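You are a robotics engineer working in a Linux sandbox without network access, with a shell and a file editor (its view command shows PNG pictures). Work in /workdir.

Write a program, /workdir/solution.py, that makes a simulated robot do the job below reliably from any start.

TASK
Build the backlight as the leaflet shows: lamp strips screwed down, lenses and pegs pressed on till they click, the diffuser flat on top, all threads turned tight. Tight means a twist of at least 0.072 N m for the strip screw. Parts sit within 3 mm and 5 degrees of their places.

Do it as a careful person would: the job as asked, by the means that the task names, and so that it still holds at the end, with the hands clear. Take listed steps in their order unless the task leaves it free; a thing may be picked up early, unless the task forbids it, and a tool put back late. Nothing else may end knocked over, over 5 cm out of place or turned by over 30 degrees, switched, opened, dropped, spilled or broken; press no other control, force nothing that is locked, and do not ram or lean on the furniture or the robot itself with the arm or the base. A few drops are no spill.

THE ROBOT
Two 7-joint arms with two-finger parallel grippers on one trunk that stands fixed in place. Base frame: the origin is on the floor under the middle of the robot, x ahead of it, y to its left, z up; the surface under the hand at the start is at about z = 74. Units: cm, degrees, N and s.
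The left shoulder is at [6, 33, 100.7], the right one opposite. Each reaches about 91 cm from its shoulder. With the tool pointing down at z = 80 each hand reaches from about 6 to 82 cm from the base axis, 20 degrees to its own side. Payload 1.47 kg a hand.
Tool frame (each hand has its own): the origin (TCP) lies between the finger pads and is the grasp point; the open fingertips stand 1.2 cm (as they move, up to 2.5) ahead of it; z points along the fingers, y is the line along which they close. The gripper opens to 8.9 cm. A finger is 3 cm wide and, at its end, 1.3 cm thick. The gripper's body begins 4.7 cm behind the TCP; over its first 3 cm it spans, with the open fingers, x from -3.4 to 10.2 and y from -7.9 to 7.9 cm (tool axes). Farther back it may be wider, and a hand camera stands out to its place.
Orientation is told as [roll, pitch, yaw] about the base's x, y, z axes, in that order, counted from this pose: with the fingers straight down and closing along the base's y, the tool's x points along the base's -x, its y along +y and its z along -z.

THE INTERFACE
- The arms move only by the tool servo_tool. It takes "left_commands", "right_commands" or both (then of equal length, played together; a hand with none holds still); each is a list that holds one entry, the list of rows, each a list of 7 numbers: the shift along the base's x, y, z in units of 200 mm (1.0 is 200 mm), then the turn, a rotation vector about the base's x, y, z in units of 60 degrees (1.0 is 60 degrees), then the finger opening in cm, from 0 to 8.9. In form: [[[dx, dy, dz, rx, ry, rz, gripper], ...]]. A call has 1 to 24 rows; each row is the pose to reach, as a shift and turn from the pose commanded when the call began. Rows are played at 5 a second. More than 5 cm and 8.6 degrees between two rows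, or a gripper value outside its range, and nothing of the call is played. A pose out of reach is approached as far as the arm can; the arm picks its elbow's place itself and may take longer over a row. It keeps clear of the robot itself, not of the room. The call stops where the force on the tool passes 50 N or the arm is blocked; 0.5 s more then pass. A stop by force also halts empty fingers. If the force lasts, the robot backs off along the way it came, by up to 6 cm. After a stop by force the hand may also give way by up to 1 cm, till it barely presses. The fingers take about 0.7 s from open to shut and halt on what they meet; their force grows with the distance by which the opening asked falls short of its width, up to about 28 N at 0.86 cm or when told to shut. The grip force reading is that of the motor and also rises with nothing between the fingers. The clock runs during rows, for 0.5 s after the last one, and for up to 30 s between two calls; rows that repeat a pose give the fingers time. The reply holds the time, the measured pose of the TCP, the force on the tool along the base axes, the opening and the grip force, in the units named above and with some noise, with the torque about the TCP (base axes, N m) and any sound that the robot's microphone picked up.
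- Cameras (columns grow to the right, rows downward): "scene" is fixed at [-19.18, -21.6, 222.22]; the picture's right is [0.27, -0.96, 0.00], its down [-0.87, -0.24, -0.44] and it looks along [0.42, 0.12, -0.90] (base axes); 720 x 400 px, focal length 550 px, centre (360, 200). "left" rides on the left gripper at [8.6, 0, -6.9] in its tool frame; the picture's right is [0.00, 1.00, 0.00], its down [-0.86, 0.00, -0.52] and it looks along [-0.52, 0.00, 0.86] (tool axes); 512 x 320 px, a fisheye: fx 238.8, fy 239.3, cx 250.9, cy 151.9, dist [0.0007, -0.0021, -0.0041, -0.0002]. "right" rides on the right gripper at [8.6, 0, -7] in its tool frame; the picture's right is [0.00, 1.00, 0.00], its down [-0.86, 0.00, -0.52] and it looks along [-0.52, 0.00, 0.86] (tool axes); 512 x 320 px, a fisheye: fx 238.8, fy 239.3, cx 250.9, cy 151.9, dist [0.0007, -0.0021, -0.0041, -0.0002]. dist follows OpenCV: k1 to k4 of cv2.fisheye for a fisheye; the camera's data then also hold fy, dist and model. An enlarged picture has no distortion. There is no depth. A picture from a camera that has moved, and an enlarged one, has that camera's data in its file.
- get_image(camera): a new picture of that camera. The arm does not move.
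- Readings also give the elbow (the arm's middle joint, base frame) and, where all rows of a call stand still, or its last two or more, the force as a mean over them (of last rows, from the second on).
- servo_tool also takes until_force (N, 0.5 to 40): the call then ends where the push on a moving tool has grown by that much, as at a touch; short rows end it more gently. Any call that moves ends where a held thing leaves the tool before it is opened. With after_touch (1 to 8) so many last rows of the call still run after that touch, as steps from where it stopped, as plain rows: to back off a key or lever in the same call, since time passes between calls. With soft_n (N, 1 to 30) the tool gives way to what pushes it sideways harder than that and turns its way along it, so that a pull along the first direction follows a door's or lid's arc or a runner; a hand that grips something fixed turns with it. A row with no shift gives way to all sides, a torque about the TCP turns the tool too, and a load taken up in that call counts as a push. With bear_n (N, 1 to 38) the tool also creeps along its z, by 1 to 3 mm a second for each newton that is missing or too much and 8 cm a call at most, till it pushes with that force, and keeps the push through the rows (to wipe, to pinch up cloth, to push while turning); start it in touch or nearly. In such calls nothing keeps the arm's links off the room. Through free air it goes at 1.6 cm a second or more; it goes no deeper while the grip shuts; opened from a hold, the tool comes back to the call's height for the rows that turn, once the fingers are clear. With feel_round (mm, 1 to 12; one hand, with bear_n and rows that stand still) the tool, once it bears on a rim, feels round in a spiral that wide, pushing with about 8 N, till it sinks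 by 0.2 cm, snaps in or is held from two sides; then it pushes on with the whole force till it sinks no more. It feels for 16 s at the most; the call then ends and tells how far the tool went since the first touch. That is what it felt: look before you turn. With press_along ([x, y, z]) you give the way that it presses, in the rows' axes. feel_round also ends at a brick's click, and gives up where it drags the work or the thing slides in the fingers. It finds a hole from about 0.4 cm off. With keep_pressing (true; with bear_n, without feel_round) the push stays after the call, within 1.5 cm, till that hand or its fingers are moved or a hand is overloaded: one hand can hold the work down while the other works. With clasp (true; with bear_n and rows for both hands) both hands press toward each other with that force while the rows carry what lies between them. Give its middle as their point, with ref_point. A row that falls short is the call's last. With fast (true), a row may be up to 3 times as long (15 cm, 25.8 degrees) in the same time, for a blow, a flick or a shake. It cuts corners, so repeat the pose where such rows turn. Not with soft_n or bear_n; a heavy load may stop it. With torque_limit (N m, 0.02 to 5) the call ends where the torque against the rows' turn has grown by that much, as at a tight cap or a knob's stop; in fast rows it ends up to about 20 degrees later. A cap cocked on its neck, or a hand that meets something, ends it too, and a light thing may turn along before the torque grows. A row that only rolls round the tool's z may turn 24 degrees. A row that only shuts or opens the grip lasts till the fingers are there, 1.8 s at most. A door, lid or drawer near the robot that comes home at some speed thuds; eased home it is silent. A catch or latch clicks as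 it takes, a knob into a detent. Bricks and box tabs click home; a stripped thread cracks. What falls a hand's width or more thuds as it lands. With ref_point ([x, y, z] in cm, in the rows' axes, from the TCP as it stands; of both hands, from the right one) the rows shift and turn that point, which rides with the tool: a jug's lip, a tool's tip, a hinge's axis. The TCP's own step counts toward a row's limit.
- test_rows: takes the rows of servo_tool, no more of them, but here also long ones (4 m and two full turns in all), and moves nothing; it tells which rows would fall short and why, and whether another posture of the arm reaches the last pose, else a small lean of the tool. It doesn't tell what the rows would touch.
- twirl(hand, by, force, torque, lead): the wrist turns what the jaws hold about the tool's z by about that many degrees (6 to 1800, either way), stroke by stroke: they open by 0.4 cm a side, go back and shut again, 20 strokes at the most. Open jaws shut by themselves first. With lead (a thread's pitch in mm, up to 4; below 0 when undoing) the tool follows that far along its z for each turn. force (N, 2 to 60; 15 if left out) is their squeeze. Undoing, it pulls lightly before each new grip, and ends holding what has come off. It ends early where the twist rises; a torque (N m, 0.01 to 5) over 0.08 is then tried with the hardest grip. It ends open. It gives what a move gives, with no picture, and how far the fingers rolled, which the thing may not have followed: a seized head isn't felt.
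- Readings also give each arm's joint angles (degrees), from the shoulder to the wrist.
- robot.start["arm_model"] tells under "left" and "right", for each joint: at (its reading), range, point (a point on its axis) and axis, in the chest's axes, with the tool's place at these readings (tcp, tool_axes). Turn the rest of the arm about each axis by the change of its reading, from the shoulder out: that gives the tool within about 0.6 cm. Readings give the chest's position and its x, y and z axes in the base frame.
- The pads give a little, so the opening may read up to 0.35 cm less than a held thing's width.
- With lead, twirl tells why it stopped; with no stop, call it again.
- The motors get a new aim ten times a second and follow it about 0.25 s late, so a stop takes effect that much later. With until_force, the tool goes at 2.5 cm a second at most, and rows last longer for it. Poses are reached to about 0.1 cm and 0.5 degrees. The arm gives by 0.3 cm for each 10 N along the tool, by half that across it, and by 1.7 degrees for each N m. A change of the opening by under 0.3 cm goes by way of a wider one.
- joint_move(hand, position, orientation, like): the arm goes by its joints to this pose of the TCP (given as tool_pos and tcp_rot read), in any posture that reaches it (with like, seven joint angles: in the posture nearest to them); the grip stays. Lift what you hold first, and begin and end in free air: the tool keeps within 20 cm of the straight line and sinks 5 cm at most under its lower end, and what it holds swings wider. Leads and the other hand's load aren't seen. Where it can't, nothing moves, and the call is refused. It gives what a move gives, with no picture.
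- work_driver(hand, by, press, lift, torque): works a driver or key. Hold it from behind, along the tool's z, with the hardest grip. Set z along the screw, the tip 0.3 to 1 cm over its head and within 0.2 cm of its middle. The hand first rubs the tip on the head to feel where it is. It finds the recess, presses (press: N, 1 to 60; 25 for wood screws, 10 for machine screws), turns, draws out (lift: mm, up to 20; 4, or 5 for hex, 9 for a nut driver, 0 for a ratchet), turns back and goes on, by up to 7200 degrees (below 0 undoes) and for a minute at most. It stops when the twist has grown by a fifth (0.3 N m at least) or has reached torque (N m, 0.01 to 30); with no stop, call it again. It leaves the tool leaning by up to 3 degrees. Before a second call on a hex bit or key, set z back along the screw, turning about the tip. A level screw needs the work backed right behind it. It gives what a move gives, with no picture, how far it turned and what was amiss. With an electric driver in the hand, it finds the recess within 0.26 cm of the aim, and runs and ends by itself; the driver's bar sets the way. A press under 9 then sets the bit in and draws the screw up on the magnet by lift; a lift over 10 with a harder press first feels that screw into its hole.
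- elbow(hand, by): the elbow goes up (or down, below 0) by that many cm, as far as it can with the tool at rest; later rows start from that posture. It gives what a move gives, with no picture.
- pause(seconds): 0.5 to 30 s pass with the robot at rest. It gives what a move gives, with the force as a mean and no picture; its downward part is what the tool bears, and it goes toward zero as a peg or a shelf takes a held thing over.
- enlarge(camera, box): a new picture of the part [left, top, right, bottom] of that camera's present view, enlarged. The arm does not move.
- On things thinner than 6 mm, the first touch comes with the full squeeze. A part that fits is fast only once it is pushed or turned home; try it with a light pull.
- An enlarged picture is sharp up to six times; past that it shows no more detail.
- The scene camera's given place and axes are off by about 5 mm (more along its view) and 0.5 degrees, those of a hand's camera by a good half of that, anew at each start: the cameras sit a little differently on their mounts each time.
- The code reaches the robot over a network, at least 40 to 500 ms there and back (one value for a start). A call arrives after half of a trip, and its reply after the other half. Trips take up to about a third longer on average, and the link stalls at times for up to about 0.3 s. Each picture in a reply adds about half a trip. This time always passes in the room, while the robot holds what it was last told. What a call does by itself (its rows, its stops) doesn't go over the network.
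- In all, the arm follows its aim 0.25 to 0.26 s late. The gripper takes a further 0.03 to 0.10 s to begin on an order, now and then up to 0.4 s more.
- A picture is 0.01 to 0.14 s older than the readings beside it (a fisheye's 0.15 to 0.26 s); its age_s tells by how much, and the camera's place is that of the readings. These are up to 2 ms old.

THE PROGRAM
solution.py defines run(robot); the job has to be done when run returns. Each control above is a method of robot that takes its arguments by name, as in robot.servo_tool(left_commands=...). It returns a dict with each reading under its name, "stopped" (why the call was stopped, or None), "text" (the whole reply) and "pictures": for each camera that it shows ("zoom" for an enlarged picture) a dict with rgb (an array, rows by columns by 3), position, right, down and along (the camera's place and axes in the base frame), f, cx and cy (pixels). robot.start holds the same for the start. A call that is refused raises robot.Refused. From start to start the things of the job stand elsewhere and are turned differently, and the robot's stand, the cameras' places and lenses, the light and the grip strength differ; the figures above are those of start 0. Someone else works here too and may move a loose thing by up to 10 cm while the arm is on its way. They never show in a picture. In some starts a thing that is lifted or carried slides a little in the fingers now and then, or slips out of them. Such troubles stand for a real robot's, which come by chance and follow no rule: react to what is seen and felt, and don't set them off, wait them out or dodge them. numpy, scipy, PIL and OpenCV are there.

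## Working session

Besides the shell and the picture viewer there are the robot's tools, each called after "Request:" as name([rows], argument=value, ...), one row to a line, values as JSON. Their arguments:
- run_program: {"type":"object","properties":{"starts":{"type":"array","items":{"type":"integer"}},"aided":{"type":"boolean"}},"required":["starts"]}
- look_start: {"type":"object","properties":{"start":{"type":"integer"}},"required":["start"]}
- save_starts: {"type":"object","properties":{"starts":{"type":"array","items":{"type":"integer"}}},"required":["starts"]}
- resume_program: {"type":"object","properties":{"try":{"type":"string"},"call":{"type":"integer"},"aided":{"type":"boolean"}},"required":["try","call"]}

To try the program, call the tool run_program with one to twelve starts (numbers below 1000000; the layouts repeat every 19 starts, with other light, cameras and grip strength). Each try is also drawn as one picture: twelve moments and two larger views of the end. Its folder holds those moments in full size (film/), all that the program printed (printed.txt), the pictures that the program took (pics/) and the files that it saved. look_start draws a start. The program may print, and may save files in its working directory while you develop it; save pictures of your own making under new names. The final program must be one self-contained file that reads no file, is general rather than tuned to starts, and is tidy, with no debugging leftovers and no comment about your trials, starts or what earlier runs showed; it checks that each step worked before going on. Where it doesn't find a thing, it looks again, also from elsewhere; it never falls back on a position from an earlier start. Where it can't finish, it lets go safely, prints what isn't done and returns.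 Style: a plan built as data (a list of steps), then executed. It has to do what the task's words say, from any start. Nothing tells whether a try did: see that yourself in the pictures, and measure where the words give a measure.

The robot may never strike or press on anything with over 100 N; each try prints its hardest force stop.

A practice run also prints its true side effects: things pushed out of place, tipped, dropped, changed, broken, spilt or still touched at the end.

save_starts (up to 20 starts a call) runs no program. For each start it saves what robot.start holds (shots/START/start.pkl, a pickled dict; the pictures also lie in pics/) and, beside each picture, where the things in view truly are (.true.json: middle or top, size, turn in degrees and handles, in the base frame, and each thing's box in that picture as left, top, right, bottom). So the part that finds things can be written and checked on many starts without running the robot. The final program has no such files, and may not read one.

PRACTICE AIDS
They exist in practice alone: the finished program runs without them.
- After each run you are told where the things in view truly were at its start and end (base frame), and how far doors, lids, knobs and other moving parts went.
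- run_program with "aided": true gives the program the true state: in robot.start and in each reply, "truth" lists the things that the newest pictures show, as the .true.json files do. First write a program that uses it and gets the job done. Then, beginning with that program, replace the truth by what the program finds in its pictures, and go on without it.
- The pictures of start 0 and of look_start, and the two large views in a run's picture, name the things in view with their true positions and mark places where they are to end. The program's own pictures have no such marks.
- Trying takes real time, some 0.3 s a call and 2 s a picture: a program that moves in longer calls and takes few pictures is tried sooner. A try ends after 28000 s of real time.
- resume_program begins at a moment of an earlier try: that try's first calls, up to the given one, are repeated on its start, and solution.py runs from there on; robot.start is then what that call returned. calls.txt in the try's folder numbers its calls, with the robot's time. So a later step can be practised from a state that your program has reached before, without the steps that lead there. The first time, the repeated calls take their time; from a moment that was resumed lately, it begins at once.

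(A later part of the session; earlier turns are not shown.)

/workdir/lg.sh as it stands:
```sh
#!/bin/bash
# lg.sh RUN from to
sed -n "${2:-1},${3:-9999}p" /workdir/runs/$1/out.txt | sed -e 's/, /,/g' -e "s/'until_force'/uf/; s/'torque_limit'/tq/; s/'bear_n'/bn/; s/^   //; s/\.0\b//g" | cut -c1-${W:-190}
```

Request:
run_program(starts=[16,10,4,9,18,1,6], aided=true)

```text
start 16: the program ran to its end; ended at 1405 s after 835 calls; force stops 0; side effects: none; picture: runs/033_start16/film.png
truly, at the start (base frame, cm): backlight pan middle [44.1, -20.7, 76.0], turned -92.0 degrees; diffuser plate middle [44.9, -53.5, 77.1], turned -179.0 degrees; lamp strip middle [44.8, 20.7, 76.1], turned 0.0 degrees; lamp strip middle [44.8, 17.3, 76.1], turned 0.0 degrees; lamp lens middle [34.9, 7.8, 74.8], turned 34.0 degrees; lamp lens middle [45.5, 24.0, 74.4], turned 92.0 degrees; lamp lens middle [53.3, 23.9, 74.4], turned 62.0 degrees; lamp lens middle [34.8, 13.3, 74.8], turned -5.0 degrees; lamp lens middle [27.4, -4.9, 74.4], turned -101.0 degrees; lamp lens middle [63.2, -12.3, 74.4], turned -146.0 degrees; lamp lens middle [59.3, -13.8, 74.4], turned -81.0 degrees; lamp lens middle [32.5, 24.5, 74.4], turned 60.0 degrees; support peg middle [29.7, 13.1, 75.8], turned -10.0 degrees; support peg middle [39.0, 10.9, 75.8], turned -21.0 degrees; support peg middle [62.7, 12.1, 75.4], turned 152.0 degrees; support peg middle [27.2, 17.6, 75.4], turned 145.0 degrees
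truly, at the end (base frame, cm): backlight pan middle [44.0, -20.6, 76.0], turned -92.0 degrees; diffuser plate middle [44.9, -53.5, 77.1], turned -179.0 degrees; lamp strip middle [48.5, -20.7, 75.4], turned -92.0 degrees; lamp strip middle [44.8, 17.4, 76.1], turned 0.0 degrees; strip screw middle [65.7, 8.8, 74.9], turned -152.0 degrees; lamp lens middle [34.9, 8.0, 74.8], turned 34.0 degrees; lamp lens middle [45.5, 24.0, 74.4], turned 92.0 degrees; lamp lens middle [53.3, 23.9, 74.4], turned 62.0 degrees; lamp lens middle [34.8, 13.5, 74.8], turned -5.0 degrees; lamp lens middle [27.4, -4.9, 74.4], turned -101.0 degrees; lamp lens middle [63.2, -12.3, 74.4], turned -146.0 degrees; lamp lens middle [59.3, -13.8, 74.4], turned -81.0 degrees; lamp lens middle [32.5, 24.5, 74.4], turned 60.0 degrees; support peg middle [29.7, 13.3, 75.8], turned -11.0 degrees; support peg middle [39.0, 11.1, 75.8], turned -22.0 degrees; support peg middle [62.7, 12.1, 75.4], turned 152.0 degrees
turn a screw tight: it does not get tight
turn a screw tight: it does not get tight
turn a screw tight: the screwdriver has slid in the fingers
Not done: turn a screw tight
Not done: turn a screw tight
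Not done: put the screwdriver back

start 10: the program ran to its end; ended at 1375 s after 806 calls; force stops 0; side effects: none; picture: runs/033_start10/film.png
truly, at the start (base frame, cm): backlight pan middle [38.2, -25.2, 76.0], turned -91.0 degrees; diffuser plate middle [42.4, -58.5, 77.1], turned 175.0 degrees; lamp strip middle [44.8, 15.7, 76.1], turned 0.0 degrees; lamp strip middle [44.8, 12.3, 76.1], turned 0.0 degrees; strip screw middle [43.2, 7.1, 74.9], turned -149.0 degrees; lamp lens middle [27.4, 15.1, 74.4], turned 75.0 degrees; lamp lens middle [57.6, 19.4, 74.4], turned 42.0 degrees; lamp lens middle [34.9, 21.1, 74.4], turned -131.0 degrees; lamp lens middle [61.6, -21.8, 74.4], turned -168.0 degrees; lamp lens middle [27.8, 11.2, 74.4], turned -21.0 degrees; lamp lens middle [53.4, 21.2, 74.4], turned 98.0 degrees; lamp lens middle [44.7, 20.1, 74.4], turned 172.0 degrees; lamp lens middle [61.9, -30.8, 74.4], turned 80.0 degrees; support peg middle [54.8, -15.1, 75.4], turned 143.0 degrees; support peg middle [62.3, 0.3, 74.6], turned 89.0 degrees; support peg middle [29.9, 20.8, 75.4], turned 44.0 degrees
truly, at the end (base frame, cm): backlight pan middle [38.1, -25.0, 76.0], turned -91.0 degrees; diffuser plate middle [42.4, -58.5, 77.1], turned 175.0 degrees; lamp strip middle [42.6, -25.1, 75.4], turned -91.0 degrees; lamp strip middle [44.9, 12.6, 76.1], turned 0.0 degrees; strip screw middle [43.2, 7.3, 74.9], turned -149.0 degrees; strip screw middle [42.6, -25.1, 74.9], turned 144.0 degrees; lamp lens middle [27.4, 15.1, 74.4], turned 75.0 degrees; lamp lens middle [57.6, 19.4, 74.4], turned 42.0 degrees; lamp lens middle [34.9, 21.1, 74.4], turned -131.0 degrees; lamp lens middle [61.6, -21.8, 74.4], turned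 -168.0 degrees; lamp lens middle [27.8, 11.2, 74.4], turned -21.0 degrees; lamp lens middle [53.4, 21.2, 74.4], turned 98.0 degrees; lamp lens middle [44.7, 20.1, 74.4], turned 172.0 degrees; lamp lens middle [61.9, -30.8, 74.4], turned 80.0 degrees; support peg middle [54.8, -15.1, 75.4], turned 143.0 degrees; support peg middle [62.3, 0.3, 74.6], turned 89.0 degrees
turn a screw tight: it does not get tight
turn a screw tight: it does not get tight
turn a screw tight: it does not get tight
Not done: turn a screw tight
Not done: turn a screw tight
Not done: put the screwdriver back

start 4: the program ran to its end; ended at 1266 s after 579 calls; force stops 0; side effects: none; picture: runs/033_start4/film.png
truly, at the start (base frame, cm): backlight pan middle [42.3, -6.0, 76.0], turned -90.0 degrees; diffuser plate middle [45.0, -39.0, 77.1], turned -180.0 degrees; lamp strip middle [44.8, 35.7, 76.1], turned 0.0 degrees; lamp strip middle [44.8, 32.3, 76.1], turned 0.0 degrees; lamp lens middle [57.6, 30.3, 74.8], turned 156.0 degrees; lamp lens middle [27.9, 3.4, 74.4], turned 29.0 degrees; lamp lens middle [43.6, 23.0, 74.8], turned 2.0 degrees; lamp lens middle [35.8, 27.7, 74.8], turned 19.0 degrees; lamp lens middle [59.5, 5.4, 74.4], turned -29.0 degrees; lamp lens middle [43.8, 27.1, 74.8], turned 162.0 degrees; lamp lens middle [40.3, 23.5, 74.8], turned 90.0 degrees; lamp lens middle [41.2, 40.8, 74.4], turned -108.0 degrees; support peg middle [60.0, 15.4, 76.2], turned -9.0 degrees; support peg middle [62.8, 29.3, 75.4], turned 51.0 degrees; support peg middle [30.4, 16.8, 75.8], turned 127.0 degrees; support peg middle [56.9, 9.4, 75.4], turned 91.0 degrees
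truly, at the end (base frame, cm): backlight pan middle [42.2, -6.0, 76.0], turned -90.0 degrees; diffuser plate middle [45.0, -39.0, 77.1], turned -180.0 degrees; lamp strip middle [46.7, -6.0, 75.4], turned -90.0 degrees; lamp strip middle [44.9, 32.3, 76.1], turned 0.0 degrees; strip screw middle [46.7, -6.0, 74.9], turned 151.0 degrees; lamp lens middle [57.6, 30.3, 74.8], turned 156.0 degrees; lamp lens middle [27.9, 3.4, 74.4], turned 29.0 degrees; lamp lens middle [43.6, 23.0, 74.8], turned 2.0 degrees; lamp lens middle [35.8, 27.7, 74.8], turned 19.0 degrees; lamp lens middle [59.5, 5.4, 74.4], turned -29.0 degrees; lamp lens middle [43.8, 27.1, 74.8], turned 162.0 degrees; lamp lens middle [40.3, 23.5, 74.8], turned 90.0 degrees; lamp lens middle [41.2, 40.8, 74.4], turned -108.0 degrees; support peg middle [60.0, 15.4, 76.2], turned -9.0 degrees; support peg middle [62.8, 29.3, 75.4], turned 51.0 degrees; support peg middle [30.4, 16.8, 75.8], turned 127.0 degrees
turn a screw tight: the right hand lost what it held
turn a screw tight: it does not get tight
turn a screw tight: the screwdriver has slid in the fingers
Not done: turn a screw tight
Not done: turn a screw tight
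Not done: put the screwdriver back

start 9: the program ran to its end; ended at 1402 s after 816 calls; force stops 0; side effects: none; picture: runs/033_start9/film.png
truly, at the start (base frame, cm): backlight pan middle [46.4, -15.3, 76.0], turned -90.0 degrees; diffuser plate middle [46.9, -48.9, 77.1], turned 177.0 degrees; lamp strip middle [49.8, 25.7, 76.1], turned 0.0 degrees; lamp strip middle [49.8, 22.3, 76.1], turned 0.0 degrees; lamp lens middle [37.1, 11.0, 74.8], turned 107.0 degrees; lamp lens middle [62.7, -14.7, 74.4], turned -155.0 degrees; lamp lens middle [48.9, 19.9, 74.8], turned 110.0 degrees; lamp lens middle [39.9, 30.1, 74.4], turned 3.0 degrees; lamp lens middle [32.4, 0.0, 74.4], turned -23.0 degrees; lamp lens middle [32.2, 13.0, 74.4], turned -35.0 degrees; lamp lens middle [37.4, 20.1, 74.8], turned -18.0 degrees; lamp lens middle [50.1, 29.6, 74.4], turned 140.0 degrees; support peg middle [63.0, 6.9, 75.8], turned -18.0 degrees; support peg middle [58.4, 29.5, 75.4], turned 34.0 degrees; support peg middle [65.7, 5.7, 76.2], turned 89.0 degrees; support peg middle [61.1, -8.6, 75.4], turned 102.0 degrees
truly, at the end (base frame, cm): backlight pan middle [46.3, -15.2, 76.0], turned -90.0 degrees; diffuser plate middle [46.9, -48.9, 77.1], turned 177.0 degrees; lamp strip middle [50.8, -15.2, 75.4], turned -90.0 degrees; lamp strip middle [49.9, 22.3, 76.1], turned 0.0 degrees; strip screw middle [50.8, -15.2, 74.9], turned 109.0 degrees; lamp lens middle [37.1, 11.3, 74.8], turned 107.0 degrees; lamp lens middle [62.7, -14.7, 74.4], turned -155.0 degrees; lamp lens middle [49.0, 20.1, 74.8], turned 110.0 degrees; lamp lens middle [39.9, 30.1, 74.4], turned 3.0 degrees; lamp lens middle [32.4, 0.0, 74.4], turned -23.0 degrees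; lamp lens middle [32.2, 13.0, 74.4], turned -35.0 degrees; lamp lens middle [37.5, 20.4, 74.8], turned -19.0 degrees; lamp lens middle [50.1, 29.6, 74.4], turned 140.0 degrees; support peg middle [63.0, 7.0, 75.8], turned -18.0 degrees; support peg middle [58.4, 29.5, 75.4], turned 34.0 degrees; support peg middle [65.7, 5.8, 76.2], turned 88.0 degrees
turn a screw tight: it does not get tight
turn a screw tight: it does not get tight
turn a screw tight: it does not get tight
Not done: turn a screw tight
Not done: turn a screw tight
Not done: put the screwdriver back

start 18: the program ran to its end; ended at 817 s after 338 calls; force stops 0; side effects: bl driver is still touched; picture: runs/033_start18/film.png
truly, at the start (base frame, cm): backlight pan middle [42.3, -6.0, 76.0], turned -90.0 degrees; diffuser plate middle [44.1, -38.9, 77.1], turned 174.0 degrees; lamp strip middle [44.8, 35.7, 76.1], turned 0.0 degrees; lamp strip middle [44.8, 32.3, 76.1], turned 0.0 degrees; lamp lens middle [59.0, 8.9, 74.4], turned -143.0 degrees; lamp lens middle [27.7, 20.7, 74.4], turned 173.0 degrees; lamp lens middle [56.9, 3.5, 74.4], turned -151.0 degrees; lamp lens middle [31.1, 22.4, 74.8], turned -89.0 degrees; lamp lens middle [28.2, 8.1, 74.4], turned -73.0 degrees; lamp lens middle [33.7, 39.5, 74.4], turned 142.0 degrees; lamp lens middle [60.2, 13.1, 74.4], turned -8.0 degrees; lamp lens middle [28.4, 1.8, 74.4], turned -84.0 degrees; support peg middle [62.0, 22.8, 75.4], turned -149.0 degrees; support peg middle [58.3, -4.3, 75.4], turned 9.0 degrees; support peg middle [63.2, 16.4, 75.4], turned 96.0 degrees; support peg middle [62.3, 34.6, 75.4], turned -171.0 degrees
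truly, at the end (base frame, cm): backlight pan middle [41.6, -6.1, 76.0], turned -89.0 degrees; diffuser plate middle [44.1, -38.9, 77.1], turned 174.0 degrees; lamp strip middle [46.2, -6.0, 75.4], turned -89.0 degrees; lamp strip middle [37.1, -6.2, 75.4], turned -89.0 degrees; strip screw middle [37.1, -6.2, 75.1], turned 45.0 degrees; strip screw middle [46.1, -6.0, 75.1], turned -133.0 degrees; lamp lens middle [59.0, 8.9, 74.4], turned -143.0 degrees; lamp lens middle [27.7, 20.7, 74.4], turned 173.0 degrees; lamp lens middle [56.9, 3.5, 74.4], turned -151.0 degrees; lamp lens middle [31.1, 22.4, 74.8], turned -89.0 degrees; lamp lens middle [28.2, 8.1, 74.4], turned -73.0 degrees; lamp lens middle [33.7, 39.5, 74.4], turned 142.0 degrees; lamp lens middle [60.2, 13.1, 74.4], turned -8.0 degrees; lamp lens middle [28.4, 1.8, 74.4], turned -84.0 degrees; support peg middle [62.0, 22.8, 75.4], turned -149.0 degrees; support peg middle [58.3, -4.3, 75.4], turned 9.0 degrees
start a screw by hand: the right hand lost what it held
turn a screw tight: the right hand lost what it held
turn a screw tight: the right hand lost what it held
turn a screw tight: the right arm fell short
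while recovering: the right arm fell short
Not done: turn a screw tight
Not done: turn a screw tight
Not done: put the screwdriver back

start 1: the program ran to its end; ended at 453 s after 239 calls; force stops 0; side effects: none; picture: runs/033_start1/film.png
truly, at the start (base frame, cm): backlight pan middle [39.3, -5.4, 76.0], turned -92.0 degrees; diffuser plate middle [42.7, -38.1, 77.1], turned -177.0 degrees; lamp strip middle [44.8, 35.7, 76.1], turned 0.0 degrees; lamp strip middle [44.8, 32.3, 76.1], turned 0.0 degrees; strip screw middle [56.2, 0.3, 74.5], turned -38.0 degrees; lamp lens middle [42.9, 28.9, 74.8], turned 131.0 degrees; lamp lens middle [57.9, 6.5, 74.4], turned 131.0 degrees; lamp lens middle [50.9, 41.0, 74.4], turned -19.0 degrees; lamp lens middle [56.9, 11.2, 74.4], turned -135.0 degrees; lamp lens middle [61.8, 30.5, 74.4], turned -32.0 degrees; lamp lens middle [27.5, 34.0, 74.4], turned -130.0 degrees; lamp lens middle [62.8, 26.0, 74.4], turned -67.0 degrees; lamp lens middle [57.8, 39.6, 74.4], turned 11.0 degrees; support peg middle [46.3, 41.0, 75.4], turned -58.0 degrees; support peg middle [32.0, 39.7, 75.4], turned 138.0 degrees; support peg middle [42.4, 24.2, 75.8], turned 96.0 degrees
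truly, at the end (base frame, cm): backlight pan middle [39.3, -5.4, 76.0], turned -92.0 degrees; diffuser plate middle [42.7, -38.1, 77.1], turned -177.0 degrees; lamp strip middle [43.8, -5.6, 75.4], turned -92.0 degrees; lamp strip middle [44.9, 32.3, 76.1], turned 0.0 degrees; lamp lens middle [44.1, 4.4, 75.6], turned -40.0 degrees; lamp lens middle [57.9, 6.5, 74.4], turned 131.0 degrees; lamp lens middle [50.9, 41.0, 74.4], turned -19.0 degrees; lamp lens middle [56.9, 11.2, 74.4], turned -135.0 degrees; lamp lens middle [61.8, 30.5, 74.4], turned -32.0 degrees; lamp lens middle [33.3, 8.3, 75.3], turned -143.0 degrees; lamp lens middle [62.8, 26.0, 74.4], turned -67.0 degrees; lamp lens middle [57.8, 39.6, 74.4], turned 11.0 degrees; support peg middle [46.3, 41.0, 75.4], turned -58.0 degrees; support peg middle [32.0, 39.7, 75.4], turned 138.0 degrees; support peg middle [42.4, 24.2, 75.8], turned 96.0 degrees; support peg middle [36.4, 28.8, 75.8], turned -125.0 degrees
press a lens on: the fingers did not shut on the thing as they should
press a lens on: the right hand lost what it held

start 6: the program ran to its end; ended at 259 s after 131 calls; force stops 0; side effects: none; picture: runs/033_start6/film.png
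truly, at the start (base frame, cm): backlight pan middle [47.3, -16.0, 76.0], turned -90.0 degrees; diffuser plate middle [47.5, -48.5, 77.1], turned 174.0 degrees; lamp strip middle [49.8, 25.7, 76.1], turned 0.0 degrees; lamp strip middle [49.8, 22.3, 76.1], turned 0.0 degrees; lamp lens middle [68.5, 9.5, 74.4], turned 134.0 degrees; lamp lens middle [49.5, 13.6, 74.8], turned -73.0 degrees; lamp lens middle [61.9, 1.7, 74.4], turned -124.0 degrees; lamp lens middle [66.2, -6.9, 74.4], turned 35.0 degrees; lamp lens middle [42.0, 13.9, 74.8], turned 67.0 degrees; lamp lens middle [40.0, 29.6, 74.4], turned -72.0 degrees; lamp lens middle [32.9, 1.0, 74.4], turned 17.0 degrees; lamp lens middle [35.1, 18.9, 74.8], turned 91.0 degrees; support peg middle [32.2, -3.5, 75.4], turned -112.0 degrees; support peg middle [65.6, -14.1, 75.4], turned 124.0 degrees; support peg middle [66.5, 15.2, 75.4], turned 124.0 degrees; support peg middle [65.7, -27.7, 75.4], turned 0.0 degrees
truly, at the end (base frame, cm): backlight pan middle [47.3, -16.0, 76.0], turned -90.0 degrees; diffuser plate middle [47.5, -48.5, 77.1], turned 174.0 degrees; lamp strip middle [51.8, -15.9, 75.4], turned -90.0 degrees; lamp strip middle [49.8, 22.2, 76.1], turned 0.0 degrees; strip screw middle [64.5, -2.8, 74.5], turned -153.0 degrees; lamp lens middle [68.5, 9.5, 74.4], turned 134.0 degrees; lamp lens middle [49.5, 13.6, 74.8], turned -73.0 degrees; lamp lens middle [61.9, 1.7, 74.4], turned -124.0 degrees; lamp lens middle [66.2, -6.9, 74.4], turned 35.0 degrees; lamp lens middle [42.0, 13.9, 74.8], turned 67.0 degrees; lamp lens middle [40.0, 29.6, 74.4], turned -72.0 degrees; lamp lens middle [51.8, -25.9, 75.6], turned -100.0 degrees; lamp lens middle [35.1, 18.9, 74.8], turned 91.0 degrees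; support peg middle [32.2, -3.5, 75.4], turned -112.0 degrees; support peg middle [65.6, -14.1, 75.4], turned 124.0 degrees; support peg middle [66.5, 15.2, 75.4], turned 124.0 degrees
```

```bash
cd /workdir; n=$(grep -n "spin a screw" runs/033_start10/out.txt | head -1 | cut -d: -f1); W=210 ./lg.sh 033_start10 $n 400 | grep -v "settled\|sight \|locate\|pointed" | head -64
```

```text
== spin a screw down (4.5,)
> r {uf: 4} [42.6,-25.22,79.47,-0.3,0,12.1] F [0.5,0.1,-0.8] w 8.87 
> r {uf: 3} [42.59,-25.18,78.11,0.4,-0.1,12] F [0.4,-0.4,-0.5] w 8.87 
> r twirl [42.52,-25.08,77.73,0.5,0.2,-138.5] F [0.4,-0.3,-1.1] w 1.46  fingers rolled: 1230 strokes: 8
X screw [([42.5,-25.1,75],-20,0,74.5)]
-- done; call 132 t 288.2 rt 304
== turn a screw tight (4.5,)
long DRIVER [45,46] [0.84,0.19] [41.26,-1.6,75.74] y-0.1 t2
> l {uf: 4} [41.41,-1.61,79.03,0.5,1.7,-0.3] F [0.1,0.2,0.5] w 4.15 
> l {uf: 3} [41.34,-1.66,77.56,-0.1,1.7,0.1] F [0.3,-0.4,-0.6] w 4.15 
grasp 3.31 3.2 [-0.03,-0,1.82]
> l {uf: 4.5} [41.33,-1.59,80.5,-0.1,1.7,0] F [0.7,0.1,-1.9] w 3.31 
> r {uf: 4} [40.07,-3.02,98.6,25.4,0.2,0.2] F [-0.5,1.4,-0.8] w 5.66 
> r {uf: 3} [40.02,-2.39,97.15,24.9,0.6,0.5] F [0.4,-1.1,0.2] w 5.66 
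grasp 2.94 3.2 [-0.05,-0,5.68]
> r {uf: 2} [38.26,-25.19,95.06,-0.3,0.4,13.2] F [0.2,-0.4,-0.3] w 2.94 
> r {uf: 2} [38.25,-25.16,94.63,-0.3,0.4,13.2] F [0.4,-0.3,0.2] w 2.94 STOP
aim [-0.17,0.56,19.72] 0.33
> r {uf: 2} [42.44,-24.92,95.3,1.4,-0.6,77.7] F [-0.1,-0.1,0.2] w 2.94 STOP
touched [-0.01,4.51,0.66]
> r {bn: 8,tq: 0.14} [42.67,-24.73,95.29,1.7,-0.9,-54.4] F [-0.7,-0.1,7.3] w 2.94 
stroke 131.89 twist 0.02 [-0.09,4.76,0.65] [-0.6,-1,8.1] [-0.2,0.05,0]
X screw [([42.5,-25.1,75],-112,0,74.5)]
unwound [-0.4,0.2,7.4] [-0.1,0.11,0.01]
> r {uf: 14} [42.57,-24.8,95.78,1.7,-0.6,-49.2] F [0.6,-0.2,-2.1] w 2.94 
X screw [([42.5,-25.1,75],-107,0,74.5)]
> r {uf: 2} [38.08,-24.73,95.56,0,0.3,14] F [-0.1,-0.9,-0.8] w 2.94 
> r {uf: 2} [38.11,-24.71,94.63,0,0.3,14] F [0.7,-1.1,0.4] w 2.94 STOP
aim [0.06,0.54,19.72] -0
> r {uf: 2} [42.56,-24.99,95.3,1.7,0,77.4] F [-0.1,0,-0.1] w 2.94 STOP
touched [-0.02,4.5,0.66]
> r {bn: 8,tq: 0.14} [42.58,-24.94,95.26,1.4,-0.4,-54] F [-0.3,-1.3,6.8] w 2.94 
stroke 131.45 twist 0.03 [0.17,4.61,0.62] [0.4,-0.7,7] [-0.25,0.11,0]
X screw [([42.5,-25.1,75],123,0,74.5)]
unwound [-1.4,-0.6,7] [-0.2,0.13,-0.01]
> r {uf: 14} [42.4,-24.88,95.81,1.7,-0.1,-49.4] F [-0.5,0.1,-1.5] w 2.94 
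X screw [([42.5,-25.1,75],128,0,74.5)]
> r {uf: 2} [38.01,-24.83,95.61,-0.2,0.4,14.5] F [-0.6,0.1,-0.8] w 2.94 
> r {uf: 2} [38.04,-24.77,94.62,-0.2,0.4,14.5] F [-0.5,0.3,0.1] w 2.94 STOP
aim [0.13,0.54,19.71] -0.01
> r {uf: 2} [42.44,-24.93,95.27,1.4,0.2,77.4] F [0.3,0.5,0.5] w 2.94 STOP
touched [-0.04,4.49,0.64]
> r {bn: 8,tq: 0.14} [42.64,-24.84,95.23,1.4,0.1,-54.7] F [-0.1,-1.9,6.8] w 2.94 
stroke 132.17 twist 0.08 [0.01,4.62,0.6] [0.4,-1,6.1] [-0.21,0.02,0.05]
X screw [([42.5,-25.1,75],-3,0,74.4)]
unwound [-1.3,-1.7,7.3] [-0.25,0.17,0.01]
> r {uf: 14} [42.49,-24.9,95.85,1.6,0.3,-49.8] F [0.4,1,-1.6] w 2.94 
X screw [([42.5,-25.1,75],2,0,74.4)]
> r {uf: 2} [38.07,-24.81,95.65,0,0.1,14.3] F [-0.1,0.6,0.2] w 2.94 
> r {uf: 2} [38.12,-24.75,94.6,0.1,0.1,14.3] F [0.2,0,0.2] w 2.94 STOP
aim [0.42,0.59,19.69] -0.02
> r {uf: 2} [42.41,-24.99,95.04,1.7,1.3,77.5] F [-0.6,-0.2,-1.4] w 2.94 STOP
touched [0.11,4.38,0.43]
> r {bn: 8,tq: 0.14} [42.61,-25.03,94.9,1.8,0.9,-54.3] F [0.1,-1.6,8.2] w 2.94 
stroke 131.8 twist 0.03 [0.17,4.66,0.29] [-0.5,0,8] [-0.17,0.11,0.01]
X screw [([42.5,-25.1,74.9],-130,0,74.4)]
unwound [0,-1.4,8.3] [-0.24,0.08,-0.04]
> r {uf: 14} [42.38,-25.02,95.39,1.7,1.3,-49.2] F [-0.5,0.5,-0.9] w 2.94 
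X screw [([42.5,-25.1,74.9],-125,0,74.4)]
> r {uf: 2} [38.04,-24.83,95.61,0.2,-0.1,14] F [-1.1,0.2,0.4] w 2.94 
> r {uf: 2} [38.11,-24.73,94.6,0.1,-0.1,14] F [-0.4,0.4,0.7] w 2.94 STOP
aim [0.4,0.48,19.69] -0
> r {uf: 2} [42.4,-25.06,95.19,0.9,1.1,77.5] F [-1,0.3,0.3] w 2.94 STOP
touched [0.14,4.54,0.58]
```

```bash
cd /workdir && for s in 9 4 16; do echo == $s; grep "stroke\|X screw\|twirl" runs/033_start$s/out.txt | sed -e 's/, /,/g' | awk '/X screw/{c++; if(c%2==0) next} {print}' | head -22 | cut -c1-200; done
```

```text
== 9
   > r twirl [50.88,-15.2,77.77,-0.7,-0.7,-189.8] F [-0.6,-0.8,0.6] w 1.42  fingers rolled: 921.0 strokes: 8
X screw [([50.8,-15.2,75.1],-34.0,0,74.6)]
   stroke 132.34 twist 0.01 [0.23,4.59,0.42] [-0.9,-0.5,7.9] [-0.25,0.18,0.0]
X screw [([50.8,-15.2,75.1],-125.0,0,74.6)]
   stroke 131.73 twist 0.02 [0.13,4.48,0.47] [0.1,-0.8,7.0] [-0.13,0.11,0.02]
X screw [([50.8,-15.2,75.1],145.0,0,74.5)]
   stroke 131.72 twist 0.01 [0.03,4.56,0.44] [-0.9,-1.3,7.2] [-0.16,0.0,-0.01]
X screw [([50.8,-15.2,75.1],56.0,0,74.5)]
   stroke 132.14 twist 0.01 [0.04,4.54,0.37] [-1.0,-0.7,8.1] [-0.12,0.09,0.0]
X screw [([50.8,-15.2,75.0],-34.0,0,74.5)]
   stroke 132.25 twist 0.02 [0.1,4.47,0.36] [-0.6,-0.3,8.8] [-0.16,0.14,0.0]
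X screw [([50.8,-15.2,75.0],-124.0,0,74.5)]
   stroke 131.87 twist 0.02 [0.19,4.59,0.35] [-1.7,-1.0,8.0] [-0.2,0.2,-0.01]
X screw [([50.8,-15.2,75.0],145.0,0,74.5)]
   stroke 131.96 twist 0.05 [0.11,4.61,0.31] [-0.3,-0.2,6.5] [-0.07,0.11,0.05]
X screw [([50.8,-15.2,75.0],55.0,0,74.4)]
   stroke 132.15 twist 0.02 [0.2,4.5,0.55] [-0.9,-0.8,6.1] [-0.21,0.13,-0.02]
X screw [([50.8,-15.2,75.0],-70.0,0,74.4)]
   stroke 131.86 twist 0.03 [0.01,4.56,0.27] [-1.8,-1.3,7.8] [-0.37,0.19,0.03]
X screw [([50.8,-15.2,74.9],-124.0,0,74.4)]
   stroke 81.33 twist 0.0 [0.03,4.81,0.26] [0.8,0.5,0.2] [-0.05,0.0,0.0]
X screw [([50.8,-15.2,74.9],-161.0,0,74.4)]
== 4
   > l twirl [46.65,-5.93,77.75,0.5,0.4,-234.6] F [0.0,0.5,0.7] w 1.47  fingers rolled: 1090.0 strokes: 7
X screw [([46.7,-6.0,75.1],100.0,0,74.5)]
   stroke 132.16 twist 0.04 [-0.13,4.35,0.37] [-0.8,-2.4,7.2] [-0.35,0.1,-0.03]
X screw [([46.7,-6.0,75.1],-23.0,0,74.5)]
   stroke 131.67 twist 0.01 [0.06,4.61,0.36] [0.2,-0.9,6.5] [-0.34,0.15,0.0]
X screw [([46.7,-6.0,75.0],-116.0,0,74.5)]
   stroke 132.07 twist 0.01 [0.08,4.6,0.33] [-0.5,-2.6,6.8] [-0.28,0.15,0.02]
X screw [([46.7,-6.0,75.0],154.0,0,74.5)]
   stroke 131.66 twist 0.01 [0.09,4.61,0.31] [0.1,-1.4,6.5] [-0.23,0.11,-0.01]
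X screw [([46.7,-6.0,75.0],65.0,0,74.4)]
   stroke 131.91 twist 0.04 [0.05,4.74,0.29] [-0.1,-2.1,6.7] [-0.34,0.18,0.04]
X screw [([46.7,-6.0,75.0],-23.0,0,74.4)]
   stroke 131.91 twist 0.02 [0.0,4.62,0.58] [0.9,0.1,7.2] [-0.17,-0.03,0.0]
X screw [([46.7,-6.0,74.9],-148.0,0,74.4)]
   stroke 131.77 twist 0.01 [-0.61,4.74,-0.12] [-0.1,0.3,7.3] [0.25,0.01,0.01]
X screw [([46.7,-6.0,74.9],-148.0,0,74.4)]
   stroke 131.86 twist 0.02 [-0.21,4.84,0.13] [-0.8,-0.5,7.3] [0.06,0.07,0.02]
X screw [([46.7,-6.0,74.9],-165.0,0,74.4)]
   stroke 131.99 twist 0.02 [-0.12,4.6,0.53] [0.2,0.1,6.7] [-0.06,0.06,0.0]
X screw [([46.7,-6.0,74.9],-165.0,0,74.4)]
   stroke 59.97 twist 0.03 [-0.11,4.64,0.28] [-0.9,-0.4,-0.3] [-0.01,-0.03,0.03]
X screw [([46.7,-6.0,74.9],-178.0,0,74.4)]
== 16
   > r twirl [48.44,-20.73,77.76,0.7,-0.5,-124.8] F [-0.3,-0.2,0.9] w 1.52  fingers rolled: 1220.0 strokes: 8
X screw [([48.5,-20.8,75.0],58.0,0,74.5)]
   stroke 132.2 twist 0.06 [-0.17,4.68,0.66] [-0.1,0.1,6.8] [0.03,-0.16,0.02]
X screw [([48.5,-20.8,75.0],-68.0,0,74.5)]
   stroke 131.98 twist 0.04 [-0.06,4.7,0.36] [-0.2,-1.0,7.7] [-0.14,0.14,0.01]
X screw [([48.5,-20.8,75.0],-130.0,0,74.5)]
   stroke 132.0 twist 0.03 [-0.1,4.69,0.63] [0.3,0.2,7.0] [-0.19,-0.05,0.02]
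X screw [([48.5,-20.8,75.0],104.0,0,74.4)]
   stroke 131.82 twist 0.05 [-0.14,4.62,0.59] [-0.6,-1.1,8.1] [-0.1,0.05,0.03]
X screw [([48.5,-20.8,75.0],-21.0,0,74.4)]
   stroke 132.11 twist 0.02 [0.01,4.65,0.35] [-0.9,-0.7,6.4] [-0.03,-0.02,-0.01]
X screw [([48.5,-20.8,74.9],-59.0,0,74.4)]
   stroke 131.72 twist 0.01 [-0.32,4.69,0.61] [-1.2,0.3,7.1] [0.11,-0.03,-0.01]
X screw [([48.5,-20.8,74.9],-66.0,0,74.4)]
   stroke 78.79 twist 0.0 [-0.02,4.92,0.29] [0.1,0.1,-0.1] [0.02,-0.02,-0.02]
X screw [([48.5,-20.8,74.9],-76.0,0,74.4)]
   stroke 85.09 twist 0.02 [-0.01,4.76,0.29] [-0.1,0.1,0.0] [-0.03,0.01,-0.01]
X screw [([48.5,-20.8,74.9],-82.0,0,74.4)]
   stroke 131.78 twist 0.0 [0.03,4.53,0.38] [-0.2,0.2,4.4] [-0.04,0.03,0.0]
X screw [([48.5,-20.8,74.9],-82.0,0,74.4)]
   stroke 91.0 twist 0.0 [0.02,4.71,0.32] [-0.2,0.0,0.0] [-0.01,-0.02,-0.01]
X screw [([48.5,-20.8,74.9],-90.0,0,74.4)]
```

```bash
cd /workdir && n=$(grep -n "spin a screw" runs/033_start10/out.txt | head -1 | cut -d: -f1); W=210 ./lg.sh 033_start10 $((n-2)) $((n+14)); sed -n 108,132p runs/033_start10/calls.txt | cut -c1-150; grep -h "tq\|torque_limit" runs/033_start16/out.txt | grep STOP | head -3 | cut -c1-400
```

```text
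pull -6.3 [42.93,-25.37,78]
-- done; call 115 t 186.6 rt 205
== spin a screw down (4.5,)
sight MIDDLE_HOLES [39] [0.38] [38.17,-25.1,74.91] y-91.4 t0 d [0.01,0.12,0]
locate PAN [40] [0.88] [38.26,-25.13,74.91] y-91.3 t0 TRUE [38.1,-25.2] [74,78] -91 0
sight PAN_MARKS [41] [0.94] [38.25,-25.11,74.91] y-91.3 t0 d [-0.01,0.02,0] TRUE [38.1,-25.2] [74,78] -91 0
sight MIDDLE_HOLES [42] [0.98] [38.13,-25.08,74.91] y-91.3 t0 d [-0.12,0.03,0]
> r {uf: 4} [42.6,-25.22,79.47,-0.3,0,12.1] F [0.5,0.1,-0.8] w 8.87 
settled 1 [-0.01,0.05,0.02,0.3,0.1,0.04]
> r {uf: 3} [42.59,-25.18,78.11,0.4,-0.1,12] F [0.4,-0.4,-0.5] w 8.87 
settled 1 [0.05,-0,0.03,-0.4,0.1,0.04]
> r twirl [42.52,-25.08,77.73,0.5,0.2,-138.5] F [0.4,-0.3,-1.1] w 1.46  fingers rolled: 1230 strokes: 8
X screw [([42.5,-25.1,75],-20,0,74.5)]
-- done; call 132 t 288.2 rt 304
== turn a screw tight (4.5,)
locate DRIVER [44] [0.72] [41.33,-1.17,76.03] y-0.1 t0
sight DRIVER [45] [0.81] [41.3,-1.57,76.03] y-0.2 t0 d [-0.03,-0.4,0]
108 169.7 s servo_tool
109 174.3 s servo_tool
110 179.4 s servo_tool
111 181.0 s servo_tool
112 182.5 s servo_tool
113 183.5 s servo_tool
114 185.7 s servo_tool
115 186.6 s servo_tool
116 191.3 s servo_tool
117 195.3 s servo_tool
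118 200.3 s servo_tool
119 200.3 s enlarge
120 205.4 s servo_tool
121 205.5 s enlarge
122 207.1 s enlarge
123 212.5 s servo_tool
124 212.6 s enlarge
125 214.2 s servo_tool
126 214.9 s servo_tool
127 216.7 s servo_tool
128 217.4 s servo_tool
129 286.1 s twirl
130 287.2 s servo_tool
131 288.2 s servo_tool
132 288.2 s enlarge
   > r {'bear_n': 8, 'torque_limit': 0.14} [48.68, -20.69, 94.73, 1.3, 1.4, 2.4] F [0.0, 1.1, 1.3] w 2.95 STOP
   > r {'bear_n': 8, 'torque_limit': 0.14} [48.64, -20.65, 94.73, 0.9, 0.2, -4.0] F [0.4, -0.4, -0.5] w 2.95 STOP
   > r {'bear_n': 8, 'torque_limit': 0.14} [48.45, -20.69, 94.71, 0.7, -1.3, -9.9] F [0.3, 0.5, 1.4] w 2.95 STOP
```

```bash
cd /workdir && n=$(grep -n "turn a screw" runs/033_start18/out.txt | head -1 | cut -d: -f1); W=190 ./lg.sh 033_start18 $((n-16)) 400 | grep -v "settled\|pointed\|{uf: [34]}.*[0-9] $" | head -80
```

```text
> r twirl [46.38,-5.84,77.79,0.1,0.3,-156.6] F [0.6,0,0.5] w 1.48  fingers rolled: 1090 strokes: 7
X screw [([46.4,-5.8,75.1],-133,0,74.5)]
-- done; call 260 t 568.4 rt 628
== spin a screw down (-4.5,)
sight MIDDLE_HOLES [83] [0.96] [41.87,-6,74.91] y-89.1 t0 d [0.01,-0.02,0]
> r twirl [37.02,-6.26,77.83,0.3,-0.7,-160.9] F [-0.1,0.2,0.1] w 1.47  fingers rolled: 1100 strokes: 7
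X screw [([37.1,-6.2,75.1],46,0,74.5)]
-- done; call 270 t 647.3 rt 712
== turn a screw tight (4.5,)
locate DRIVER [85] [0.75] [41.23,18.28,76.03] y-0.6 t0
sight DRIVER [86] [0.78] [41.2,18.27,76.03] y-0.5 t0 d [-0.03,-0.01,0]
sight DRIVER [87] [0.05] [41.32,18.31,76.03] y-0.5 t0 d [0.12,0.04,0]
long DRIVER [86,87] [0.83,0.03] [41.13,18.28,75.5] y-0.4 t1
grasp 3.33 3.2 [0.03,-0,1.83]
> l {uf: 4.5} [41.12,18.26,80.33,-0.2,1.3,-0.4] F [-0.8,-0.6,-0.8] w 3.33 
grasp 2.97 3.2 [0.02,-0,5.75]
sight MIDDLE_HOLES [88] [0.96] [41.62,-6.16,74.91] y-89.1 t0 d [-0.25,-0.16,0]
> r {uf: 2} [41.91,-6.21,95.03,-0.2,-0.2,36.7] F [0,-0.4,-0.6] w 2.97 
> r {uf: 2} [41.92,-6.21,94.82,-0.2,-0.2,36.7] F [0.5,0.6,-0.7] w 2.97 STOP
sight BIT [89] [0.67] [42.19,-6.71,77.32] y36.6 t180 d [0.22,-0.56,0]
aim [-0.17,0.53,19.91] 0.45
> r {} [46.28,-6.18,96.86,1.3,-0.4,98.3] F [0,0.1,-0.9] w 1.95 STOP stopped in row 11 (right hand): the held thing left the tool; the commanded pose is now the measured one
!! MISHAP turn a screw tight the right hand lost what it held
> r {uf: 5} [46.33,-6.15,99.86,1.3,-0.4,98.3] F [0.2,0.2,0] w 1.95 
== turn a screw tight (4.5,)
locate DRIVER [90] [0.78] [42.64,7.15,76.89] y-77.5 t0
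sight DRIVER [91] [0.8] [42.72,7.24,76.89] y-76.2 t0 d [0.07,0.09,0]
sight DRIVER [92] [0.72] [42.55,8.06,76.89] y-76.2 t0 d [-0.16,0.82,0]
long DRIVER [91,92] [0.79,0.81] [42.77,7.2,76.17] y-76.5 t2
grasp 3.3 3.2 [-0.02,-0,1.77]
> r {uf: 4.5} [42.76,7.19,80.94,-0.2,-1.7,103.6] F [0,0.3,-0.3] w 2.03 
!! MISHAP turn a screw tight the right hand lost what it held
> r {uf: 5} [42.77,7.18,80.92,-0.2,-1.7,103.6] F [-0.2,-0.1,0.4] w 2.03 STOP stopped in row 1 (right hand): the held thing left the tool; the commanded pose is now the measured one
> r {uf: 5} [42.76,7.07,83.99,-0.2,-1.7,103.6] F [-0.1,-0.6,0.1] w 2.03 
== turn a screw tight (4.5,)
locate DRIVER [93] [0.8] [42.78,7.86,76.03] y-74.1 t0
sight DRIVER [94] [0.82] [42.79,7.65,76.03] y-73.4 t0 d [0.01,-0.2,0]
sight DRIVER [95] [0.02] [42.87,7.31,76.03] y-73.4 t0 d [0.08,-0.34,0]
long DRIVER [94,95] [0.83,0.03] [42.79,7.64,76.02] y-73.6 t1
grasp 3.25 3.2 [-0.04,0,1.83]
> r {uf: 4.5} [42.67,7.63,80.69,-0.5,1.3,-73.2] F [-1.5,0,-0.6] w 3.25 
!! MISHAP turn a screw tight the right arm fell short
> r {uf: 5} [42.16,12.05,85.06,0,0.6,-42.7] F [0.4,-0.6,-1.7] w 3.25 
!! RECOVER the right arm fell short
> r {uf: 5} [42.08,12.02,88.08,0,0.6,-42.7] F [-0.3,-0.1,0] w 3.25 
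```

```bash
cd /workdir && n=$(grep -n "== exp" runs/033_start1/out.txt | head -1 | cut -d: -f1); W=190 ./lg.sh 033_start1 $n 400 | grep -v "settled\|pointed\|scan \|seen\| true \|fits" | head -90
```

```text
== exp ()
identify lens [35] [0.97] [27.56,34.07,74.64] y0 t0 TRUE [27.5,34] [74,74.9] -130 0
grasp right fit yaw 180 lean 0 at [-0.9,0,2.48] play 0.8 cost 0.36 crowd 0 refused 0
sight lens [36] [0.88] [27.35,34.09,74.64] y0 t0 d [-0.21,0.03,0] TRUE [27.5,34] [74,74.9] -130 0
hover lens [35,36] [0.96,0.91] [27.58,34.08,74.36] y0 t0 d [0.01,0.01,-0.28] TRUE [27.5,34] [74,74.9] -130 0
> r {uf: 4} [26.65,34.08,78.4,-0.1,0,179.9] F [0.6,-0.4,-0.7] w 2.57 
> r {uf: 3} [26.67,34.05,76.87,-0.1,0,179.9] F [1,0.1,-0.1] w 2.57 
grasp 1.82 1.76 [-0.91,0,2.51]
> r {uf: 4.5} [26.77,33.99,79.85,-0.1,0,180.4] F [-0.7,-0.1,-0.5] w 1.82 
sight lens [37] [0.58] [-0.1,0.04,0] y0 t0 d [-0.1,0.04,0]
meeting [-0.04,0.1,-0]
> l {uf: 4} [39.58,6.9,101.83,1.4,74.8,91.4] F [1,0.4,0.2] w 2.54 
> l {uf: 3} [39.73,5.87,101.51,1.4,74.8,90.9] F [0.6,0.8,0.4] w 2.54 STOP
short 0.43
grasp 1.79 1.76 [0.01,0,2.49]
X held [([39.6,3.3,100.8],-17,104,99.5)] [39.62,3.46,100.87]
> l {uf: 3} [39.48,3.21,79.09,-0.3,0.4,-41.4] F [-0.6,0.5,-0.7] w 1.79 
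> l {uf: 2} [39.52,3.19,77.95,-0.3,0.3,-41.4] F [-0.5,0.6,0.7] w 1.79 STOP
X inverted [([39.5,3.2,75.3],178,180,74.9)]
-- done; call 128 t 255.1 rt 250
== press a lens on ((-10,4.5),)
identify lens [40] [0.98] [39.47,3.17,75.52] y0 t180 TRUE [39.5,3.2] [74.9,75.8] 178 180
grasp left hand over yaw -90 lean 0 at [0,0,2.48] play 0.8 cost -0.5 crowd 0 refused 0
sight lens [41] [0.89] [39.51,3.15,75.52] y0 t180 d [0.04,-0.02,0] TRUE [39.5,3.2] [74.9,75.8] 178 180
hover lens [40,41] [0.88,0.86] [39.49,3.21,75.42] y0 t180 d [0.02,0.04,-0.1] TRUE [39.5,3.2] [74.9,75.8] 178 180
> l {uf: 4} [39.51,3.15,79.39,0.2,0.1,-90.1] F [-0.3,0.5,-0.1] w 2.57 
> l {uf: 3} [39.53,3.15,77.87,-0.2,-0.1,-90.1] F [0.1,-0.5,-0.4] w 2.57 
grasp 1.79 1.76 [0.02,-0,2.48]
> l {uf: 4.5} [39.41,3.26,80.89,0,0,-90.1] F [0,0.5,0.3] w 1.79 
sight lens [42] [0.84] [-0.01,0.05,0] y0 t0 d [-0.01,0.05,0]
meeting [-0.01,-0.05,-0]
> r {uf: 4} [39.75,0.07,101.76,-2.8,75.8,-92.8] F [-0.7,-0.3,0.4] w 2.57 
> r {uf: 3} [39.73,1.21,101.47,-2.8,75.9,-93.1] F [1.7,0.3,-0.9] w 2.57 STOP
short 0.39
grasp 0.59 1.76 [-0.05,0,2.51]
!! MISHAP press a lens on the fingers did not shut on the thing as they should
> r {uf: 5} [39.68,-1.76,102.19,-3.7,75.8,-93.7] F [-0.7,0,0.4] w 2.8 
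> l {uf: 5} [39.61,8.89,99.5,-104.7,0.2,0.2] F [-0.4,-0.1,1.1] w 1.79 
> l {uf: 3} [39.5,3.05,79.08,-0.1,-0.1,-41.5] F [-0.5,-1,0.8] w 1.79 
> l {uf: 2} [39.52,3.07,77.99,-0.1,0,-41.5] F [-0.1,-0.3,0.6] w 1.79 STOP
locate PAN [43] [0.85] [39.3,-5.48,74.9] y-91.9 t0 TRUE [39.3,-5.4] [74,78] -92 0
sight PAN_MARKS [44] [0.85] [39.29,-5.46,74.9] y-91.9 t0 d [-0,0.02,0] TRUE [39.3,-5.4] [74,78] -92 0
== press a lens on ((-10,4.5),)
identify lens [49] [0.98] [39.75,2.85,75.52] y0 t180 TRUE [39.8,2.8] [74.9,75.8] -138 180
grasp left hand over yaw -100 lean 0 at [0,0,2.48] play 0.8 cost -0.5 crowd 0 refused 0
sight lens [50] [0.91] [39.82,2.82,75.52] y0 t180 d [0.07,-0.03,0] TRUE [39.8,2.8] [74.9,75.8] -138 180
hover lens [49,50] [0.92,0.63] [39.77,2.88,75.42] y0 t180 d [0.02,0.03,-0.1] TRUE [39.8,2.8] [74.9,75.8] -138 180
> l {uf: 4} [39.77,2.85,79.48,0.3,-0.1,-100.1] F [-0.2,-0.6,0.7] w 2.55 
> l {uf: 3} [39.82,2.88,77.88,-0.4,0,-99.6] F [0.3,0,0.7] w 2.55 
grasp 1.78 1.76 [-0.03,0,2.47]
> l {uf: 4.5} [39.77,2.9,80.87,0.2,-0.2,-99.9] F [0,-0.2,-0.3] w 1.78 
sight lens [51] [0.85] [0.03,0.11,0] y0 t0 d [0.03,0.11,0]
meeting [0.05,-0.11,-0]
> r {uf: 4} [39.65,0.23,102.01,1.9,74.8,-88.4] F [0.1,0.5,0] w 2.56 
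> r {uf: 3} [39.59,1.24,101.54,1.8,74.8,-88.5] F [-0.7,0.6,-0.1] w 2.56 STOP
short 0.38
grasp 1.82 1.76 [-0.05,-0,2.53]
> l {} [39.45,6.04,100.31,-104.9,0.6,0] F [-0.8,-0.5,0.5] w 3.29 STOP heard: thud stopped in row 2 (right hand): the held thing left the tool; the commanded pose is now the measured one
!! MISHAP press a lens on the right hand lost what it held
> r {uf: 5} [41.38,2.35,104.59,1.2,0.7,-22.5] F [0.3,-0.1,0.4] w 0.47 
locate PAN [52] [0.86] [39.39,-5.3,74.9] y-91.7 t0 TRUE [39.3,-5.4] [74,78] -92 0
sight PAN_MARKS [53] [0.82] [39.38,-5.32,74.9] y-91.7 t0 d [-0.01,-0.02,0] TRUE [39.3,-5.4] [74,78] -92 0
== press a lens on ((-10,4.5),)
identify lens [58] [0.98] [42.94,28.92,75.04] y0 t0 TRUE [42.9,28.9] [74.4,75.3] 131 0
grasp left fit yaw 80 lean 0 at [0,0,2.42] play 0.8 cost 0 crowd 0 refused 0
sight lens [59] [0.93] [42.97,29.13,75.04] y0 t0 d [0.03,0.22,0] TRUE [42.9,28.9] [74.4,75.3] 131 0
hover lens [58,59] [0.98,0.94] [42.93,28.93,74.76] y0 t0 d [-0.01,0.02,-0.28] TRUE [42.9,28.9] [74.4,75.3] 131 0
> l {uf: 4} [42.9,28.92,78.82,-0.1,0.1,80.1] F [0.6,0.2,-1.2] w 2.55 
> l {uf: 3} [42.92,28.94,77.2,-0.1,0.1,80.1] F [0.1,-0.9,-0.1] w 2.55 
grasp 1.81 1.76 [-0,0,2.44]
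> l {uf: 4.5} [42.87,28.96,80.09,-0.1,0.1,80.1] F [1.1,-0.8,0.2] w 1.81 
sight LED [60] [0.99] [44.15,4.4,75.36] y-91.7 t0 d [-0.02,-0.14,0]
sight lens [61] [0.81] [44.26,4.59,79.25] y-171.5 t0 d [0.08,0.04,0] TRUE [44.2,4.6] [79,79.9] -40 1
held lens [61] [0.81] [44.26,4.59,79.25] y-171.5 t0 d [0.08,0.04,0] TRUE [44.2,4.6] [79,79.9] -40 1
> l {uf: 3} [44.09,4.4,78.44,0.1,-0.1,-91.9] F [-0.3,0.6,-0.2] w 1.81 
> l {uf: 3} [44.07,4.38,77.81,0.1,0,-91.4] F [0.5,-0.4,0.8] w 1.81 STOP heard: snap
touch [0,0.02,-0.07]
-- done; call 236 t 444.2 rt 445
> l {uf: 5} [44.08,4.38,84.87,0.1,-0.1,-91.4] F [-0.1,-0.5,0.6] w 2.55 
```

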